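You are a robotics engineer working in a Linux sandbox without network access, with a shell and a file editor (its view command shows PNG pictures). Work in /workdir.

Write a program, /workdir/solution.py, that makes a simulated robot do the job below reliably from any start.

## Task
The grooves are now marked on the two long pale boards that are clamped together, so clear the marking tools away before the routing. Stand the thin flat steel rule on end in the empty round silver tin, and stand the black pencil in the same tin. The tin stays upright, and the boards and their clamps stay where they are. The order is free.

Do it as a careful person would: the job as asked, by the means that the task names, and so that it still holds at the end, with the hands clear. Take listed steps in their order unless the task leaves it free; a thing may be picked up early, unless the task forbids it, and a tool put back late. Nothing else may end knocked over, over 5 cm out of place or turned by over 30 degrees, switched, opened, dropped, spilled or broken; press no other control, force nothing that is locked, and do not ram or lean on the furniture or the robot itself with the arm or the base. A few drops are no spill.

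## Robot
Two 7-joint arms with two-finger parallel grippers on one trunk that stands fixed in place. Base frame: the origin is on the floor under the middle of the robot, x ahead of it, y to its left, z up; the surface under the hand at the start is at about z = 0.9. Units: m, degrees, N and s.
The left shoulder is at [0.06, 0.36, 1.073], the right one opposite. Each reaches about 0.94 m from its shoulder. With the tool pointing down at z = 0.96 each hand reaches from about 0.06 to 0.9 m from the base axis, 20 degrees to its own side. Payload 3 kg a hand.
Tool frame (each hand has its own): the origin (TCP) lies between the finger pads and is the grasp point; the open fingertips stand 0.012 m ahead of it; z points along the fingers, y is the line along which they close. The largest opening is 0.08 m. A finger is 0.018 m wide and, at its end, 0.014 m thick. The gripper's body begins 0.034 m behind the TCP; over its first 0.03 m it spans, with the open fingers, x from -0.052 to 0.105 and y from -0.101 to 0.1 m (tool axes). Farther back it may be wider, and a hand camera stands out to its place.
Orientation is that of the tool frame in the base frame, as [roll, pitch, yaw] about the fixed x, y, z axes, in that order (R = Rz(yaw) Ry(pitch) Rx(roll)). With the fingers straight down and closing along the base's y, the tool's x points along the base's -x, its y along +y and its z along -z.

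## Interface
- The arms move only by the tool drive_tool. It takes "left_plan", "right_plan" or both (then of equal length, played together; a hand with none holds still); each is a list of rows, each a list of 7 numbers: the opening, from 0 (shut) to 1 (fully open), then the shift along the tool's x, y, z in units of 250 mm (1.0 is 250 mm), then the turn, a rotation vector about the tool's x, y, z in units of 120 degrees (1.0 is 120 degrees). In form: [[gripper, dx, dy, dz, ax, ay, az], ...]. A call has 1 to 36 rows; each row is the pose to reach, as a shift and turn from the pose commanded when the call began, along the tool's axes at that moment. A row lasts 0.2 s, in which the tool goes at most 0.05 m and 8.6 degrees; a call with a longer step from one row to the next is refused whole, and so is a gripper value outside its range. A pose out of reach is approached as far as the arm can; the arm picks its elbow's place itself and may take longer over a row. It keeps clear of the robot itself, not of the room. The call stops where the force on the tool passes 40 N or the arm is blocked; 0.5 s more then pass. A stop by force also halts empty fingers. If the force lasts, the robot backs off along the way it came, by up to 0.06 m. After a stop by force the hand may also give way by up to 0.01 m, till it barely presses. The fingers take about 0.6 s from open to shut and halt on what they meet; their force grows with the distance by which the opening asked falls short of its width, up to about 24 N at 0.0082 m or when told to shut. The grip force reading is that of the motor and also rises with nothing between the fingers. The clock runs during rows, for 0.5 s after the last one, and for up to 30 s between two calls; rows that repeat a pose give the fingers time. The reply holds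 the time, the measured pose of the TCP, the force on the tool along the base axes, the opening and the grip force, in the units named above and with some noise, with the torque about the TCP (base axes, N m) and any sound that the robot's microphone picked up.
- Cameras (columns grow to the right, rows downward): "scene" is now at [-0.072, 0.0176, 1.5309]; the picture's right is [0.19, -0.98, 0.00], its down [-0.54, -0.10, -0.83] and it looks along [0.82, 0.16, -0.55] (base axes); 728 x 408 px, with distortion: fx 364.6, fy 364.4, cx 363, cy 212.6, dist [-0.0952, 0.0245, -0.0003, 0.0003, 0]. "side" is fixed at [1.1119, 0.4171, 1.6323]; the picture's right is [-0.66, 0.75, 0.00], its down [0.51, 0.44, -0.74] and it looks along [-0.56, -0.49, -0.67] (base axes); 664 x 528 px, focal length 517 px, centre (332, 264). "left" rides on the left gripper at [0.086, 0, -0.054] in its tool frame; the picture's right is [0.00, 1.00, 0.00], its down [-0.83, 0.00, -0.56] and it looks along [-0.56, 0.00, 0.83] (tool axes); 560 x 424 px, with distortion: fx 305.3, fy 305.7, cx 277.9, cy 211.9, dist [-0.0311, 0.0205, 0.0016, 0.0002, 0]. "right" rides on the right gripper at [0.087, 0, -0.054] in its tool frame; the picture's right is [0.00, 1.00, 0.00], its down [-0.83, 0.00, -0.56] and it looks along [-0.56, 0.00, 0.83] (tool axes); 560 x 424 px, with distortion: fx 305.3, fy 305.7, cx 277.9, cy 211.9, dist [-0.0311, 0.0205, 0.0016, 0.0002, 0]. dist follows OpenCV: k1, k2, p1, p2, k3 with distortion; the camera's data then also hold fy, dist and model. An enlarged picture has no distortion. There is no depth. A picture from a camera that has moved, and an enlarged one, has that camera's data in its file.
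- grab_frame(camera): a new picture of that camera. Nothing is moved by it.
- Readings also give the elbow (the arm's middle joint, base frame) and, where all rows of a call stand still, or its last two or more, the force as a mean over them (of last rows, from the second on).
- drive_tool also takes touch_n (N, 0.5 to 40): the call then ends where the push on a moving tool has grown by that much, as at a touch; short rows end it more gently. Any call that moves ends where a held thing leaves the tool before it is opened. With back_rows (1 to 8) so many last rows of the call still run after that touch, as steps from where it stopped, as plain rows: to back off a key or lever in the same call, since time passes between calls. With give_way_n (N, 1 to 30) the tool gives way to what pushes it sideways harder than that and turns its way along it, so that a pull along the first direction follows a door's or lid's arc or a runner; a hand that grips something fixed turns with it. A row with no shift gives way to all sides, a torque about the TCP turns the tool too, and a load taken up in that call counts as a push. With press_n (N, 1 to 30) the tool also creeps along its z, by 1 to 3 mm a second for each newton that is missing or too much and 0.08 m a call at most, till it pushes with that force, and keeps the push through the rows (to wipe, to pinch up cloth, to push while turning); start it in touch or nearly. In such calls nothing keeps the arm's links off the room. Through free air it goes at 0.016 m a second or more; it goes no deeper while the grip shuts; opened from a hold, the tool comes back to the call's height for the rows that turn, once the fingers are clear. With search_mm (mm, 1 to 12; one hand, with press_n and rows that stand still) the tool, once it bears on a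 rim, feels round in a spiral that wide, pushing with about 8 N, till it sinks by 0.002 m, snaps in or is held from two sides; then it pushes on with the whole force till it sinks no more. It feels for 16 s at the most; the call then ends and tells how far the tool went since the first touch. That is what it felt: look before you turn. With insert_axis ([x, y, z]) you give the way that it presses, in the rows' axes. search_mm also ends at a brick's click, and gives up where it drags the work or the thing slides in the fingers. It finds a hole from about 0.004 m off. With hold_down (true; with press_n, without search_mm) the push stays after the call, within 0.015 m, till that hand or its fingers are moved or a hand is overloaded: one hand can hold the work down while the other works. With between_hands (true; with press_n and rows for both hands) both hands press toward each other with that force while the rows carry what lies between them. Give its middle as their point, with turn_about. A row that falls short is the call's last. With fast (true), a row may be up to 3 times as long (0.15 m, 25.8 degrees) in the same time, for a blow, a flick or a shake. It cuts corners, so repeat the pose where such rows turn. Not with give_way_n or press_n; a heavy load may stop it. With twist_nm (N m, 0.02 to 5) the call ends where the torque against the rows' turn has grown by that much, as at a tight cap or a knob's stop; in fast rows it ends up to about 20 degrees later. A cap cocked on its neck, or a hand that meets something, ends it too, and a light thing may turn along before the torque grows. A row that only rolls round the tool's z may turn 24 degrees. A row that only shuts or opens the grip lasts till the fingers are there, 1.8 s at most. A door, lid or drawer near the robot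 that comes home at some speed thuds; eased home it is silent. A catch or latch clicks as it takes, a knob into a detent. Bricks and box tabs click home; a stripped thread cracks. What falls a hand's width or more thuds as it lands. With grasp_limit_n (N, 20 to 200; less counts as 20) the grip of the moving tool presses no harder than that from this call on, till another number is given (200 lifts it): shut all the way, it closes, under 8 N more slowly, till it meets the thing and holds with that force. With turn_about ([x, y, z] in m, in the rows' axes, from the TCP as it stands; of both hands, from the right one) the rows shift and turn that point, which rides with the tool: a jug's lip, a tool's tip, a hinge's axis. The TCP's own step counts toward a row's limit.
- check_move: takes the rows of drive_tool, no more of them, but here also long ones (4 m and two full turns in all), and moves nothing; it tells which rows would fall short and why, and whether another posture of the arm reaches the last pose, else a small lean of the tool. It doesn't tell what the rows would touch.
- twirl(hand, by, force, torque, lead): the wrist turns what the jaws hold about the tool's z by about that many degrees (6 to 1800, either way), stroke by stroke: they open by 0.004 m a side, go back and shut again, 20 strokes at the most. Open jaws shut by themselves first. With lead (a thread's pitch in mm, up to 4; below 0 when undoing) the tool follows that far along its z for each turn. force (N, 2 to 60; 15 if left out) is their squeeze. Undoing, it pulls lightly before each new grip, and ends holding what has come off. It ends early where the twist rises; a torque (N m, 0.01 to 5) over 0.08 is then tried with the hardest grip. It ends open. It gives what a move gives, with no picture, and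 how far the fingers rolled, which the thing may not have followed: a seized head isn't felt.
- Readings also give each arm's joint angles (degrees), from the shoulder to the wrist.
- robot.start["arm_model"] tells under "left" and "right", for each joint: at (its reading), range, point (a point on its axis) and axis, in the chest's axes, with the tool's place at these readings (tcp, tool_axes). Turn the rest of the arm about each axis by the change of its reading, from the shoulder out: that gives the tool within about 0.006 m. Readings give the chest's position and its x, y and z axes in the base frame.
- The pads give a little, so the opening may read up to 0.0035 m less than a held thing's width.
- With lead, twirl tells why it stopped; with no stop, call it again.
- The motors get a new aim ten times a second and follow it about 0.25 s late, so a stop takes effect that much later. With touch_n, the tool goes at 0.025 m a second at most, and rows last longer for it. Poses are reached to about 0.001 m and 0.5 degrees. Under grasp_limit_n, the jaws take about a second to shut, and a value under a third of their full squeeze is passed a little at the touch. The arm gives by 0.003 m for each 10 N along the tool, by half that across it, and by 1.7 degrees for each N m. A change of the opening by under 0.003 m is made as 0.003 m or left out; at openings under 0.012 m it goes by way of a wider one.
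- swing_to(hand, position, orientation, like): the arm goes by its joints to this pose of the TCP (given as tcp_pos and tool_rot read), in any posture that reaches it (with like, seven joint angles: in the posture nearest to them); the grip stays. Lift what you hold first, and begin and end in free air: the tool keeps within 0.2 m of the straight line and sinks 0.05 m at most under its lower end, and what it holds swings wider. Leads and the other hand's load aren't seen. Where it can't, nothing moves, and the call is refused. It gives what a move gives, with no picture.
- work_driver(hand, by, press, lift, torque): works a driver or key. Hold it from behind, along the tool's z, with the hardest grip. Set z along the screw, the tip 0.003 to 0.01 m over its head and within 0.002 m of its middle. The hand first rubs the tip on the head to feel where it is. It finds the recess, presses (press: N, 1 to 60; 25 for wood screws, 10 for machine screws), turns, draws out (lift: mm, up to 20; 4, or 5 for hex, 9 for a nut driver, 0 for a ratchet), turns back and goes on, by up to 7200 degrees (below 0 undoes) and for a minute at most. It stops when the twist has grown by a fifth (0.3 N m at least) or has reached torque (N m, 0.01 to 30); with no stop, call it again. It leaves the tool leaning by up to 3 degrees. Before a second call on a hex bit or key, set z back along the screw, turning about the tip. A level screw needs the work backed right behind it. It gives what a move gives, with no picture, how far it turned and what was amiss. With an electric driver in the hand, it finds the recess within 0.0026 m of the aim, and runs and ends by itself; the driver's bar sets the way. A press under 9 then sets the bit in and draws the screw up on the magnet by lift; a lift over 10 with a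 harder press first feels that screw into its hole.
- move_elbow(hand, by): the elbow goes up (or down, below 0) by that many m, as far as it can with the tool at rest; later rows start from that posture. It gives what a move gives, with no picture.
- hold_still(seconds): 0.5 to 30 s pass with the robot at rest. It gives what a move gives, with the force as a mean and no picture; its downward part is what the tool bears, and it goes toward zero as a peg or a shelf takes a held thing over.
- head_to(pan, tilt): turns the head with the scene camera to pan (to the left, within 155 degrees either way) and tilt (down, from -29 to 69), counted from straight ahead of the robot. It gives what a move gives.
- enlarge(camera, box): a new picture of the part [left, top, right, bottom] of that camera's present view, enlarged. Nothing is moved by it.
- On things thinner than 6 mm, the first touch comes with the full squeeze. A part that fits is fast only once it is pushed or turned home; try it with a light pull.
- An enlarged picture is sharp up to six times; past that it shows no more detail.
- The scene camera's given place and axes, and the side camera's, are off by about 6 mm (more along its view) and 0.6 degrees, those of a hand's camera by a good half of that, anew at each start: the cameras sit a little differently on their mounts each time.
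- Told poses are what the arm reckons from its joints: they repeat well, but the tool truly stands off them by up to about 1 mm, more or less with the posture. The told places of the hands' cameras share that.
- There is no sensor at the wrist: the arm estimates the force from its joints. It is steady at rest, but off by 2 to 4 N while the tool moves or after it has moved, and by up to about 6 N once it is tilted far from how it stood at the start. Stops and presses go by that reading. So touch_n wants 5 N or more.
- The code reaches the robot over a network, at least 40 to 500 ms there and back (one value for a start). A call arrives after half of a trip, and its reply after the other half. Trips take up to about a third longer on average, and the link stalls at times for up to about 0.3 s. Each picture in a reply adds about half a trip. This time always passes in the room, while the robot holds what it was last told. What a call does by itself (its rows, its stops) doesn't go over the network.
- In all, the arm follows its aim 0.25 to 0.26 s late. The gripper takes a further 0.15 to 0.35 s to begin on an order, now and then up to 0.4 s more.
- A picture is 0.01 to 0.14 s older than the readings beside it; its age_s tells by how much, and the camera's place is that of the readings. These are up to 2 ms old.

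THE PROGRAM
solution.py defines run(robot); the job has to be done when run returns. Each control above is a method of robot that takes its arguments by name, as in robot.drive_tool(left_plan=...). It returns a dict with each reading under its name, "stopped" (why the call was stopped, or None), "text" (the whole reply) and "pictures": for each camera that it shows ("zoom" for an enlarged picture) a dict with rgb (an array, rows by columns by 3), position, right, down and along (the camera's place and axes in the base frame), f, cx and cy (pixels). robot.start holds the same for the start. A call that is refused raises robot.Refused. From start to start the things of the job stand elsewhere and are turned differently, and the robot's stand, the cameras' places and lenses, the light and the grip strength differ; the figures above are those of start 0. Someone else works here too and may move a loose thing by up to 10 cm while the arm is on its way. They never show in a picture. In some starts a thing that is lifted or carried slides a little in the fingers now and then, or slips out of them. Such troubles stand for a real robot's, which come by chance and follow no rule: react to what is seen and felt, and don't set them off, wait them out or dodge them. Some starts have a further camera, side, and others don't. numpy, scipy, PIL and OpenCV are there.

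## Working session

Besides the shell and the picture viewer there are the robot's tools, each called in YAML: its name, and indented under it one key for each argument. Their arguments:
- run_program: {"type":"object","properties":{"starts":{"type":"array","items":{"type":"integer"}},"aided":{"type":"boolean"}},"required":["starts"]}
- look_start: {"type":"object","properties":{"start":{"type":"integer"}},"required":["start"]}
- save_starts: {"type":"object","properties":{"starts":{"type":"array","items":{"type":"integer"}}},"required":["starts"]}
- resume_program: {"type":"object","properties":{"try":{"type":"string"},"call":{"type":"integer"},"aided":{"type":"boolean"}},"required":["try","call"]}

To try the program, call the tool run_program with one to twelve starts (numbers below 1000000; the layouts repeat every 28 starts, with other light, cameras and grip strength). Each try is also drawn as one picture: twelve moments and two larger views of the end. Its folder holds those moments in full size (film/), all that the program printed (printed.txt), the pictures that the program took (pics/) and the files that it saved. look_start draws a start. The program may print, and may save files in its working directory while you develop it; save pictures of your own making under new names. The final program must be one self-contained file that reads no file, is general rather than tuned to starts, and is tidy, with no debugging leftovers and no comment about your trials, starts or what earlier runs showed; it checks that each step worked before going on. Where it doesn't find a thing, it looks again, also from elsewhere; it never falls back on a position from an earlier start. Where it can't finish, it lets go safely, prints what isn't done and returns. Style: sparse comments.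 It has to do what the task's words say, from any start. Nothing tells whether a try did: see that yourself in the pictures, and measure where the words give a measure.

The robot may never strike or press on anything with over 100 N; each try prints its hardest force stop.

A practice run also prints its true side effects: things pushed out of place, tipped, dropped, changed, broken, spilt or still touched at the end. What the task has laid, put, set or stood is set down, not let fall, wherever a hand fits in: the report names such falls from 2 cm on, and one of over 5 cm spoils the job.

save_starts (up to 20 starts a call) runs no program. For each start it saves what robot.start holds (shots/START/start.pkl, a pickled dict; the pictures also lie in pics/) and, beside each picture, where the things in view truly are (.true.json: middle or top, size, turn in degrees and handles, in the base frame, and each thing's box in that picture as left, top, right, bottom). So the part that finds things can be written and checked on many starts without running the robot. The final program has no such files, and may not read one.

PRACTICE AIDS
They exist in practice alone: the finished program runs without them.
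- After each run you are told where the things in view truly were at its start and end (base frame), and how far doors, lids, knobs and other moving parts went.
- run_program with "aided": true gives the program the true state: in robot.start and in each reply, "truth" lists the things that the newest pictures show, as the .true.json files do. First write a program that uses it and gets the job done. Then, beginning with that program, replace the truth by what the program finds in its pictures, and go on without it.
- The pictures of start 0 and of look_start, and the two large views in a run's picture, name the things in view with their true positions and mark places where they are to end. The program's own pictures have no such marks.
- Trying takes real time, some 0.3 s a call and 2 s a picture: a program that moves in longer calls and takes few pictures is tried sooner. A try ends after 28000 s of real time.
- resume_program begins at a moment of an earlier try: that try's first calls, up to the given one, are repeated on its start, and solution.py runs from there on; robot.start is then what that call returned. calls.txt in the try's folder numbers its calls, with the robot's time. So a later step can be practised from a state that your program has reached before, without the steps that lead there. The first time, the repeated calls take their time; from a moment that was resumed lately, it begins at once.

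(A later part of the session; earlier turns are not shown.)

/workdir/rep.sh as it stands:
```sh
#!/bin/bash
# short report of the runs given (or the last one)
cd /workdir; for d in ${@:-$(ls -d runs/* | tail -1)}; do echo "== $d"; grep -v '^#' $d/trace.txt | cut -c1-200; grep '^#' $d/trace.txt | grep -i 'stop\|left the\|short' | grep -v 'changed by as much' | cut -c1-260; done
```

run_program:
  starts: [16,18,20]
  aided: true

```text
start 16: the program ran to its end; ended at 259 s after 89 calls; force stops 1, the hardest at 40 N; side effects: none; picture: runs/018_start16/film.png
truly, at the start (base frame, m): steel rule middle [0.46, -0.143, 0.921], turned -148.0 degrees; brush tin middle [0.85, 0.157, 0.942], turned 29.0 degrees; black pencil middle [0.696, 0.028, 0.904], turned 130.0 degrees; blue-banded battery middle [0.7, -0.5, 1.099], turned -90.0 degrees; straight-grained case side middle [0.543, 0.348, 0.91], turned -95.0 degrees; knotty case side middle [0.486, 0.353, 0.91], turned -95.0 degrees; glue-specked bar clamp bar middle [0.5, -0.154, 0.917], slid to 0.1159 (shut 0.0, open 0.198); router switch middle [0.654, -0.5, 1.03], turned to -24.0 degrees (shut -24.0, open 24.0); brass bench dog middle [0.635, -0.378, 0.911], turned -90.0 degrees; plunge router middle [0.7, -0.5, 1.005], turned -90.0 degrees; pale case end middle [0.8, -0.36, 0.929], turned -87.0 degrees; glue-specked bar clamp release lever middle [0.388, -0.171, 0.917], turned to -0.0 degrees (shut 0.0, open 10.0); glue-specked bar clamp trigger middle [0.379, -0.208, 0.917], turned to -0.0 degrees (shut 0.0, open 20.0); glue-specked bar clamp middle [0.366, -0.164, 0.917], turned -95.0 degrees; router base middle [0.699, -0.501, 0.912], slid to -0.0 (shut 0.0, open 0.014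)
truly, at the end (base frame, m): steel rule middle [0.46, -0.143, 0.921], turned -148.0 degrees; brush tin middle [0.85, 0.157, 0.942], turned 29.0 degrees; black pencil middle [0.84, 0.131, 0.993], turned -113.0 degrees; router switch middle [0.654, -0.5, 1.03], turned to -24.0 degrees (shut -24.0, open 24.0); blue-banded battery middle [0.7, -0.5, 1.099], turned -90.0 degrees; knotty case side middle [0.486, 0.353, 0.91], turned -95.0 degrees; plunge router middle [0.7, -0.5, 1.005], turned -90.0 degrees; straight-grained case side middle [0.543, 0.348, 0.91], turned -95.0 degrees
truly, parts that move: glue-specked bar clamp bar slides from 0 (shut) to 198 (open) mm: 115.9 at the start, 115.9 to 115.9 on the way, 115.9 at the end; router switch turns from -24 (shut) to 24 (open) degrees: -24 at the start, -24 to -24 on the way, -24 at the end; glue-specked bar clamp release lever turns from 0 (shut) to 10 (open) degrees: -0 at the start, -0 to -0 on the way, -0 at the end; glue-specked bar clamp trigger turns from 0 (shut) to 20 (open) degrees: -0 at the start, -0 to -0 on the way, -0 at the end; router base slides from 0 (shut) to 14 (open) mm: -0 at the start, -0 to -0 on the way, -0 at the end
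Setback: the rule is no longer where it was
Setback: the rule is no longer where it was
Setback: the rule is no longer where it was
Setback: the rule is no longer where it was
Setback: the rule is no longer where it was
Setback: the rule is no longer where it was
Setback: the rule is no longer where it was
Setback: the rule is no longer where it was
The pencil stands in the tin.
Not done: the rule is not seen standing in the tin.

start 18: the program ran to its end; ended at 180 s after 94 calls; force stops 0; side effects: none; picture: runs/018_start18/film.png
truly, at the start (base frame, m): steel rule middle [0.41, -0.093, 0.921], turned -148.0 degrees; brush tin middle [0.7, -0.052, 0.942], turned -25.0 degrees; black pencil middle [0.743, 0.118, 0.904], turned -85.0 degrees; blue-banded battery middle [0.65, -0.45, 1.099], turned -90.0 degrees; router switch middle [0.604, -0.45, 1.03], turned to -24.0 degrees (shut -24.0, open 24.0); plunge router middle [0.65, -0.45, 1.005], turned -90.0 degrees; brass bench dog middle [0.585, -0.328, 0.911], turned -90.0 degrees; pale case end middle [0.75, -0.31, 0.929], turned -87.0 degrees; router bit middle [0.65, -0.45, 0.936], turned to -0.0 degrees (shut 0.0, open 360.0); straight-grained case side middle [0.493, 0.398, 0.91], turned -95.0 degrees; router base middle [0.649, -0.451, 0.912], slid to -0.0 (shut 0.0, open 0.014); glue-specked bar clamp bar middle [0.45, -0.104, 0.917], slid to 0.1159 (shut 0.0, open 0.198); knotty case side middle [0.436, 0.403, 0.91], turned -95.0 degrees; glue-specked bar clamp trigger middle [0.329, -0.158, 0.917], turned to -0.0 degrees (shut 0.0, open 20.0); glue-specked bar clamp release lever middle [0.338, -0.121, 0.917], turned to -0.0 degrees (shut 0.0, open 10.0); glue-specked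 bar clamp middle [0.316, -0.114, 0.917], turned -95.0 degrees
truly, at the end (base frame, m): steel rule middle [0.715, -0.056, 0.967], turned -21.0 degrees; brush tin middle [0.7, -0.052, 0.942], turned -25.0 degrees; black pencil middle [0.7, -0.075, 0.98], turned 115.0 degrees; router switch middle [0.604, -0.45, 1.03], turned to -24.0 degrees (shut -24.0, open 24.0); blue-banded battery middle [0.65, -0.45, 1.099], turned -90.0 degrees; knotty case side middle [0.436, 0.403, 0.91], turned -95.0 degrees; straight-grained case side middle [0.493, 0.398, 0.91], turned -95.0 degrees; plunge router middle [0.65, -0.45, 1.005], turned -90.0 degrees; maple offcut middle [0.585, -0.65, 0.91], turned -84.0 degrees
truly, parts that move: router switch turns from -24 (shut) to 24 (open) degrees: -24 at the start, -24 to -24 on the way, -24 at the end; router bit turns from 0 (shut) to 360 (open) degrees: -0 at the start, -0 to -0 on the way, -0 at the end; router base slides from 0 (shut) to 14 (open) mm: -0 at the start, -0 to -0 on the way, -0 at the end; glue-specked bar clamp bar slides from 0 (shut) to 198 (open) mm: 115.9 at the start, 115.9 to 115.9 on the way, 115.9 at the end; glue-specked bar clamp trigger turns from 0 (shut) to 20 (open) degrees: -0 at the start, -0 to -0 on the way, -0 at the end; glue-specked bar clamp release lever turns from 0 (shut) to 10 (open) degrees: -0 at the start, -0 to -0 on the way, -0 at the end; second cabinet top drawer slides from 0 (shut) to 380 (open) mm: 0 at the start, 0 to 0 on the way, 0 at the end
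The pencil stands in the tin.
The rule stands in the tin.

start 20: the program ran to its end; ended at 231 s after 87 calls; force stops 0; side effects: none; picture: runs/018_start20/film.png
truly, at the start (base frame, m): steel rule middle [0.46, -0.143, 0.921], turned -148.0 degrees; brush tin middle [0.886, -0.039, 0.942], turned 97.0 degrees; black pencil middle [0.77, 0.043, 0.904], turned 102.0 degrees; glue-specked bar clamp bar middle [0.5, -0.154, 0.917], slid to 0.1159 (shut 0.0, open 0.198); glue-specked bar clamp trigger middle [0.379, -0.208, 0.917], turned to -0.0 degrees (shut 0.0, open 20.0); glue-specked bar clamp release lever middle [0.388, -0.171, 0.917], turned to -0.0 degrees (shut 0.0, open 10.0); glue-specked bar clamp middle [0.366, -0.164, 0.917], turned -95.0 degrees; brass bench dog middle [0.635, -0.378, 0.911], turned -90.0 degrees; router switch middle [0.654, -0.5, 1.03], turned to -24.0 degrees (shut -24.0, open 24.0); blue-banded battery middle [0.7, -0.5, 1.099], turned -90.0 degrees; straight-grained case side middle [0.543, 0.348, 0.91], turned -95.0 degrees; knotty case side middle [0.486, 0.353, 0.91], turned -95.0 degrees; plunge router middle [0.7, -0.5, 1.005], turned -90.0 degrees
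truly, at the end (base frame, m): steel rule middle [0.46, -0.143, 0.921], turned -148.0 degrees; brush tin middle [0.886, -0.039, 0.942], turned 97.0 degrees; black pencil middle [0.873, -0.014, 0.993], turned 112.0 degrees; router switch middle [0.654, -0.5, 1.03], turned to -24.0 degrees (shut -24.0, open 24.0); blue-banded battery middle [0.7, -0.5, 1.099], turned -90.0 degrees; knotty case side middle [0.486, 0.353, 0.91], turned -95.0 degrees; plunge router middle [0.7, -0.5, 1.005], turned -90.0 degrees; straight-grained case side middle [0.543, 0.348, 0.91], turned -95.0 degrees
truly, parts that move: glue-specked bar clamp bar slides from 0 (shut) to 198 (open) mm: 115.9 at the start, 115.9 to 115.9 on the way, 115.9 at the end; glue-specked bar clamp trigger turns from 0 (shut) to 20 (open) degrees: -0 at the start, -0 to -0 on the way, -0 at the end; glue-specked bar clamp release lever turns from 0 (shut) to 10 (open) degrees: -0 at the start, -0 to -0 on the way, -0 at the end; router switch turns from -24 (shut) to 24 (open) degrees: -24 at the start, -24 to -24 on the way, -24 at the end; router base slides from 0 (shut) to 14 (open) mm: -0 at the start, -0 to -0 on the way, -0 at the end
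Setback: the fingertips did not come down where the pencil lies
Setback: the rule is no longer where it was
Setback: the rule is no longer where it was
Setback: the rule is no longer where it was
Setback: the rule is no longer where it was
Setback: the rule is no longer where it was
Setback: the rule is no longer where it was
Setback: the rule is no longer where it was
Setback: the rule is no longer where it was
The pencil stands in the tin.
Not done: the rule is not seen standing in the tin.
```

```bash
cd /workdir && ./rep.sh runs/018_* | grep -v ' tin \| grip \|hover\|clamp\|boards' | cut -c1-190
```

```text
== runs/018_start16
  8 h pencil 0.7 [0.92, 0.46, 0.46] ('[692 26 904]', 130) err [-4 -2 -1] 0.3 tilt 0
  14 r pencil 0.13 [0.91, 0.36, 0.36] ('[697 28 904]', 131) err [1 -0 -1] 0.6 tilt 0
  plan r tilt 25 o 0.0 goal [707 41 904] 151
  26 r pencil 0.13 [0.92, 0.36, 0.36] ('[710 36 904]', 131) err [1 0 -1] 0.0 tilt 0
  53 l standing2 2 pencil 0.029 True [-10 -15 0] lean 26 to -93 [-9 -25 8]
  56 r rule 0.13 [0.99, 0.46, 0.38] ('[459 -144 920]', 32) err [-1 -1 -1] 0.5 tilt 0
  plan r tilt 35 o 0.06 goal [500 -59 920] 86
Setback: the rule is no longer where it was
  60 r rule 0.13 [0.96, 0.39, 0.39] ('[459 -144 920]', 32) err [-1 -1 -1] 0.5 tilt 0
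  plan r tilt 35 o 0.06 goal [500 -59 920] 86
Setback: the rule is no longer where it was
  64 r rule 0.13 [0.96, 0.38, 0.38] ('[459 -144 920]', 32) err [-1 -1 -1] 0.5 tilt 0
  plan r tilt 35 o 0.06 goal [500 -59 920] 86
Setback: the rule is no longer where it was
  68 r rule 0.13 [0.96, 0.39, 0.39] ('[459 -143 920]', 32) err [-1 -0 -1] 0.5 tilt 0
  plan r tilt 35 o 0.06 goal [500 -59 920] 86
Setback: the rule is no longer where it was
  72 r rule 0.13 [0.97, 0.42, 0.39] ('[459 -144 920]', 32) err [-1 -1 -1] 0.5 tilt 0
  plan r tilt 35 o 0.06 goal [500 -59 920] 86
Setback: the rule is no longer where it was
  76 r rule 0.13 [0.96, 0.39, 0.39] ('[459 -144 920]', 32) err [-1 -1 -1] 0.5 tilt 0
  plan r tilt 35 o 0.06 goal [500 -59 920] 86
Setback: the rule is no longer where it was
  80 r rule 0.13 [0.97, 0.42, 0.39] ('[459 -144 920]', 32) err [-1 -1 -1] 0.5 tilt 0
  plan r tilt 35 o 0.06 goal [500 -59 920] 86
Setback: the rule is no longer where it was
  84 r rule 0.13 [0.96, 0.38, 0.38] ('[459 -144 920]', 32) err [-1 -1 -1] 0.5 tilt 0
  plan r tilt 35 o 0.06 goal [500 -59 920] 86
Setback: the rule is no longer where it was
The pencil stands in the tin.
Not done: the rule is not seen standing in the tin.
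 calls 88 t 258.5 cpu 121
#21 t68.1 drive r [0.742, -0.0125, 0.9193] o 0.0 g 2.1 F [1.2, -1.1, 1.7] q [23, 39, 4, 93, 13, 25, -30]  {'touch_n': 10} stopped in row 9 (right hand): the force on the tool passed its limi
#22 t69.1 drive r [0.7359, -0.0183, 0.9194] o 0.0 g 0.1 F [0.3, -0.3, 0.0] q [23, 37, 4, 95, 13, 24, -30]    ['stops so far: 1, the hardest at 40 N']
#23 t70.7 drive r [0.736, -0.0183, 0.9744] o 0.0 g 0.1 F [1.7, -2.4, 1.8] q [23, 32, 4, 95, 12, 30, -29]    ['stops so far: 1, the hardest at 40 N']
#24 t74.0 swing r [0.6419, 0.0518, 1.1203] o 0.0 g 0.1 F [0.8, 0.6, 0.3] q [39, 20, 0, 90, -21, 56, -118]    ['stops so far: 1, the hardest at 40 N']
#25 t75.7 drive r [0.642, 0.0519, 1.1199] o 0.08 g 0.2 F [1.4, -0.8, 0.1] q [39, 20, 0, 90, -21, 56, -118]    ['stops so far: 1, the hardest at 40 N']
#27 t81.9 swing l [0.7555, 0.2883, 1.2412] o 0.08 g 0.0 F [0.2, 0.1, -0.3] q [-2, 18, 4, 75, 18, 74, -55]    ['stops so far: 1, the hardest at 40 N']
#28 t84.1 swing r [0.6744, 0.0765, 0.9699] o 0.08 g 0.1 F [1.5, -0.7, 2.4] q [45, 45, -4, 69, -29, 69, -78]    ['stops so far: 1, the hardest at 40 N']
#31 t86.8 drive r [0.6746, 0.0764, 0.9701] o 0.0278 g 0.1 F [1.7, -0.8, 2.5] q [45, 45, -4, 70, -29, 69, -78]    ['stops so far: 1, the hardest at 40 N']
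#32 t88.4 drive r [0.6746, 0.077, 0.931] o 0.0278 g 0.0 F [1.2, -2.4, 1.1] q [45, 47, -4, 71, -30, 66, -76]    ['stops so far: 1, the hardest at 40 N']
#33 t91.2 drive r [0.6745, 0.0771, 0.9152] o 0.0276 g 0.2 F [-2.1, -1.0, 3.9] q [45, 48, -4, 71, -30, 64, -75]  {'touch_n': 6}  ['stops so far: 1, the hardest at 40 N']
#34 t93.9 drive r [0.6742, 0.0774, 0.9152] o 0.0069 g 28.9 F [-1.3, -1.3, 3.7] q [45, 48, -4, 71, -30, 64, -75]  {'grasp_limit_n': 20}  ['stops so far: 1, the hardest at 40 N']
#35 t95.7 drive r [0.6746, 0.077, 0.9673] o 0.0069 g 28.1 F [1.2, -0.6, 1.3] q [44, 45, -4, 70, -29, 69, -78]    ['stops so far: 1, the hardest at 40 N']
#37 t98.6 swing r [0.7236, 0.1421, 1.0707] o 0.0069 g 28.3 F [1.8, -1.0, 0.4] q [37, 39, 1, 73, -8, 38, -45] dq 2   ['stops so far: 1, the hardest at 40 N']
#38 t100.5 swing r [0.7862, 0.0917, 1.2369] o 0.0069 g 28.5 F [3.3, -2.4, 1.6] q [32, 33, 2, 76, 16, 5, -12] dq 2   ['stops so far: 1, the hardest at 40 N']
#39 t101.7 swing r [0.7851, 0.0923, 1.1768] o 0.0069 g 28.3 F [1.7, -0.1, -0.5] q [28, 36, 7, 81, 17, -3, -16] dq 4   ['stops so far: 1, the hardest at 40 N']
#40 t104.0 drive r [0.8343, 0.1268, 1.1525] o 0.0069 g 28.3 F [1.2, -1.0, 0.5] q [32, 52, 1, 56, 14, 6, -11]    ['stops so far: 1, the hardest at 40 N']
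#43 t105.9 drive r [0.8304, 0.1231, 1.1513] o 0.0069 g 28.7 F [3.6, -2.8, 1.3] q [32, 50, 2, 60, 15, 4, -12]    ['stops so far: 1, the hardest at 40 N']
#44 t108.9 drive r [0.8305, 0.1232, 1.1122] o 0.0069 g 28.2 F [2.3, -0.4, 2.3] q [31, 53, 5, 61, 15, 0, -13]  {'touch_n': 6}  ['stops so far: 1, the hardest at 40 N']
#48 t119.1 drive r [0.8304, 0.1233, 1.0455] o 0.0598 g 0.1 F [2.4, -2.5, 1.1] q [29, 58, 9, 62, 14, -6, -16]    ['stops so far: 1, the hardest at 40 N']
#49 t121.1 drive r [0.7734, 0.0836, 1.0605] o 0.0598 g 0.2 F [2.9, -0.6, 1.5] q [20, 43, 18, 89, 12, -17, -18]    ['stops so far: 1, the hardest at 40 N']
#50 t122.5 drive r [0.7334, 0.0536, 1.1203] o 0.0598 g 0.1 F [1.8, -2.6, 0.9] q [15, 29, 22, 103, 12, -17, -16]    ['stops so far: 1, the hardest at 40 N']
#51 t126.0 swing r [0.712, 0.045, 1.2293] o 0.0598 g 0.1 F [0.4, -0.1, 1.1] q [33, 21, 0, 78, -6, 49, -56]    ['stops so far: 1, the hardest at 40 N']
#52 t127.4 drive r [0.712, 0.0451, 1.2293] o 0.0798 g 0.0 F [0.6, -0.6, 1.2] q [33, 21, 0, 78, -6, 49, -56]    ['stops so far: 1, the hardest at 40 N']
#55 t131.0 swing r [0.483, -0.1009, 1.1394] o 0.0798 g 0.1 F [0.3, 0.1, 1.4] q [36, -2, 0, 108, -13, 89, -32]    ['stops so far: 1, the hardest at 40 N']
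#57 t146.0 swing r [0.4598, -0.1437, 0.9909] o 0.0798 g 0.1 F [1.4, 0.4, 0.5] q [24, -4, -7, 137, 38, 63, 52] dq 7   ['stops so far: 1, the hardest at 40 N']
#59 t149.0 swing r [0.5067, -0.1187, 1.1407] o 0.0798 g 0.2 F [-1.5, -0.3, -0.3] q [29, 4, -1, 101, 0, 95, 0]    ['stops so far: 1, the hardest at 40 N']
#61 t161.1 swing r [0.4587, -0.1445, 0.9898] o 0.0798 g 0.0 F [1.8, 0.9, 0.6] q [22, -4, -6, 137, 38, 63, 52] dq 5   ['stops so far: 1, the hardest at 40 N']
#63 t164.1 swing r [0.5064, -0.1191, 1.1408] o 0.0798 g 0.0 F [-0.2, -0.2, -0.3] q [27, 4, 1, 101, 0, 96, 0]    ['stops so far: 1, the hardest at 40 N']
#65 t176.1 swing r [0.4591, -0.1427, 0.9906] o 0.0798 g 0.1 F [0.9, 1.7, 1.5] q [21, -4, -4, 137, 38, 63, 52] dq 3   ['stops so far: 1, the hardest at 40 N']
#67 t179.1 swing r [0.5066, -0.1186, 1.1407] o 0.0798 g 0.2 F [-1.8, 0.6, -0.3] q [26, 4, 3, 101, 0, 95, 0] dq 3   ['stops so far: 1, the hardest at 40 N']
#69 t191.1 swing r [0.4589, -0.1431, 0.9907] o 0.0798 g 0.0 F [-1.1, -1.1, 0.0] q [19, -4, -2, 137, 38, 63, 52]    ['stops so far: 1, the hardest at 40 N']
#71 t194.1 swing r [0.5069, -0.1186, 1.1409] o 0.0798 g 0.0 F [0.0, -0.2, -0.7] q [24, 4, 4, 101, 0, 95, 0] dq 4   ['stops so far: 1, the hardest at 40 N']
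#73 t206.5 swing r [0.4591, -0.1429, 0.9903] o 0.0798 g 0.1 F [1.6, 0.0, 0.9] q [18, -4, -1, 137, 38, 63, 52]    ['stops so far: 1, the hardest at 40 N']
#75 t209.6 swing r [0.5056, -0.1187, 1.1409] o 0.0798 g 0.1 F [-1.3, 1.1, 1.3] q [23, 4, 5, 101, 0, 95, 0] dq 5   ['stops so far: 1, the hardest at 40 N']
#77 t221.9 swing r [0.4591, -0.1436, 0.9909] o 0.0798 g 0.1 F [1.6, -0.5, 0.9] q [17, -4, 0, 137, 38, 63, 52]    ['stops so far: 1, the hardest at 40 N']
#79 t224.8 swing r [0.5062, -0.1192, 1.1406] o 0.0798 g 0.0 F [-1.3, -1.6, 0.3] q [22, 4, 6, 101, 0, 96, 0] dq 6   ['stops so far: 1, the hardest at 40 N']
#81 t237.0 swing r [0.4592, -0.1436, 0.9904] o 0.0798 g 0.0 F [1.7, -0.9, 1.0] q [16, -4, 1, 137, 38, 63, 52]    ['stops so far: 1, the hardest at 40 N']
#83 t239.9 swing r [0.5061, -0.1183, 1.141] o 0.0798 g 0.0 F [-0.8, 2.1, -1.0] q [21, 4, 7, 101, 0, 95, 0] dq 7   ['stops so far: 1, the hardest at 40 N']
#85 t251.9 swing r [0.4589, -0.1439, 0.9906] o 0.0798 g 0.1 F [0.1, 0.0, 1.6] q [15, -4, 2, 137, 38, 64, 52] dq 3   ['stops so far: 1, the hardest at 40 N']
#87 t255.8 swing l [0.3299, 0.56, 1.2398] o 0.08 g 0.1 F [1.8, -0.2, 0.3] q [-37, -40, 0, 130, 0, 89, -17]    ['stops so far: 1, the hardest at 40 N']
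#88 t258.5 swing r [0.3296, -0.5601, 1.2404] o 0.0798 g 0.2 F [-0.4, -1.0, -0.3] q [-37, -40, 0, 130, 0, 89, -17]    ['stops so far: 1, the hardest at 40 N']
== runs/018_start18
  8 h pencil 0.7 [0.93, 0.52, 0.5] ('[745 124 904]', 96) err [2 6 -1] 1.2 tilt 0
  14 r pencil 0.13 [0.92, 0.37, 0.36] ('[741 117 904]', 95) err [-2 -1 -1] 0.3 tilt 0
  plan r tilt 25 o 0.0 goal [704 101 904] 132
  26 r pencil 0.13 [0.94, 0.36, 0.36] ('[686 104 904]', 111) err [-1 -2 -1] 0.2 tilt 120
  53 l standing2 2 pencil 0.033 True [5 -23 0] lean 26 to -83 [7 -23 -7]
  56 l rule 0.13 [0.94, 0.44, 0.41] ('[408 -92 920]', 32) err [-2 1 -1] 0.2 tilt 0
  plan l tilt 35 o 0.06 goal [438 -94 920] 85
  66 l rule 0.13 [0.87, 0.41, 0.36] ('[435 -93 920]', 79) err [-1 -1 -1] 0.1 tilt 0
  91 l standing2 2 pencil 0.036 True [-5 -16 2] lean 22 to -70 [2 -24 -5]
  91 l standing2 2 rule 0.045 True [16 -2 -19] lean 35 to -25 [17 -5 -18]
The pencil stands in the tin.
The rule stands in the tin.
 calls 94 t 180.2 cpu 39
== runs/018_start20
  8 h pencil 0.7 [0.91, 0.5, 0.36] ('[746 33 904]', 102) err [-24 -10 -1] -0.2 tilt 0 BIG
  14 r pencil 0.13 [0.9, 0.36, 0.36] ('[769 43 904]', 102) err [-1 -0 -1] 0.2 tilt 0
  plan r tilt 25 o 0.0 goal [734 22 904] 139
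Setback: the fingertips did not come down where the pencil lies
  24 r pencil 0.13 [0.9, 0.4, 0.36] ('[796 102 904]', 103) err [-1 1 -1] 0.1 tilt 0
  49 l standing2 2 pencil 0.035 True [-9 26 -7] lean 34 to 100 [-11 25 8]
  54 r rule 0.13 [0.87, 0.47, 0.41] ('[459 -142 920]', 32) err [-1 1 -1] -0.1 tilt 0
  plan r tilt 35 o 0.06 goal [500 -58 920] 85
Setback: the rule is no longer where it was
  58 r rule 0.13 [0.88, 0.43, 0.41] ('[459 -142 920]', 32) err [-1 1 -1] -0.1 tilt 0
  plan r tilt 35 o 0.06 goal [500 -58 920] 85
Setback: the rule is no longer where it was
  62 r rule 0.13 [0.89, 0.43, 0.41] ('[459 -142 920]', 32) err [-1 1 -1] 0.2 tilt 0
  plan r tilt 35 o 0.06 goal [500 -58 920] 85
Setback: the rule is no longer where it was
  66 r rule 0.13 [0.9, 0.46, 0.42] ('[459 -142 920]', 32) err [-1 1 -1] 0.2 tilt 0
  plan r tilt 35 o 0.06 goal [500 -58 920] 85
Setback: the rule is no longer where it was
  70 r rule 0.13 [0.9, 0.47, 0.4] ('[459 -142 920]', 32) err [-1 1 -1] 0.2 tilt 0
  plan r tilt 35 o 0.06 goal [500 -58 920] 85
Setback: the rule is no longer where it was
  74 r rule 0.13 [0.89, 0.49, 0.41] ('[459 -142 920]', 32) err [-1 1 -1] 0.2 tilt 0
  plan r tilt 35 o 0.06 goal [500 -58 920] 85
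Setback: the rule is no longer where it was
  78 r rule 0.13 [0.92, 0.43, 0.42] ('[459 -142 920]', 32) err [-1 1 -1] 0.2 tilt 0
  plan r tilt 35 o 0.06 goal [500 -58 920] 85
Setback: the rule is no longer where it was
  82 r rule 0.13 [0.9, 0.46, 0.42] ('[459 -142 920]', 32) err [-1 1 -1] 0.2 tilt 0
  plan r tilt 35 o 0.06 goal [500 -58 920] 85
Setback: the rule is no longer where it was
The pencil stands in the tin.
Not done: the rule is not seen standing in the tin.
 calls 87 t 231.0 cpu 103
```

```bash
cd /workdir && ls && wc -l src/*.py && cat build.sh rep.sh && ls runs | tail -20
```

```text
__pycache__
build.sh
data.py
dev_aided.py
dev_drop.py
dev_force.py
dev_probe.py
dev_shadow.py
drop_patch.py
e1.py
e2.py
e3.py
e4.py
e5.py
force_patch.py
kin.py
mont.py
ortho.py
ph.py
pics
plan_test.py
pt.py
rep.sh
runs
s1.py
s2.py
s3.py
s4.py
shots
solution.py
src
start0
t_cal.py
t_cal2.py
t_clamp.py
t_edge.py
t_grip.py
t_hov.py
t_ly.py
t_pm.py
t_sl2.py
t_slide.py
t_st.py
t_st2.py
t_stv.py
t_tin.py
t_tin2.py
t_x.py
tab.py
tab2.py
xlib.py
  118 src/10_head.py
   68 src/20_view.py
  297 src/30_find.py
  120 src/40_bench.py
  168 src/50_arm.py
  294 src/60_plan.py
  356 src/70_job.py
 1421 total
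#!/bin/bash
cd /workdir; cat src/*.py $1 > solution.py; python -m py_compile solution.py
#!/bin/bash
# short report of the runs given (or the last one)
cd /workdir; for d in ${@:-$(ls -d runs/* | tail -1)}; do echo "== $d"; grep -v '^#' $d/trace.txt | cut -c1-200; grep '^#' $d/trace.txt | grep -i 'stop\|left the\|short' | grep -v 'changed by as much' | cut -c1-260; done
013_start25
013_start6
014_start21
014_start6
015_start6
016_start10
016_start11
016_start3
016_start4
016_start5
016_start7
016_start8
016_start9
017_start12
017_start13
017_start14
017_start15
018_start16
018_start18
018_start20
```

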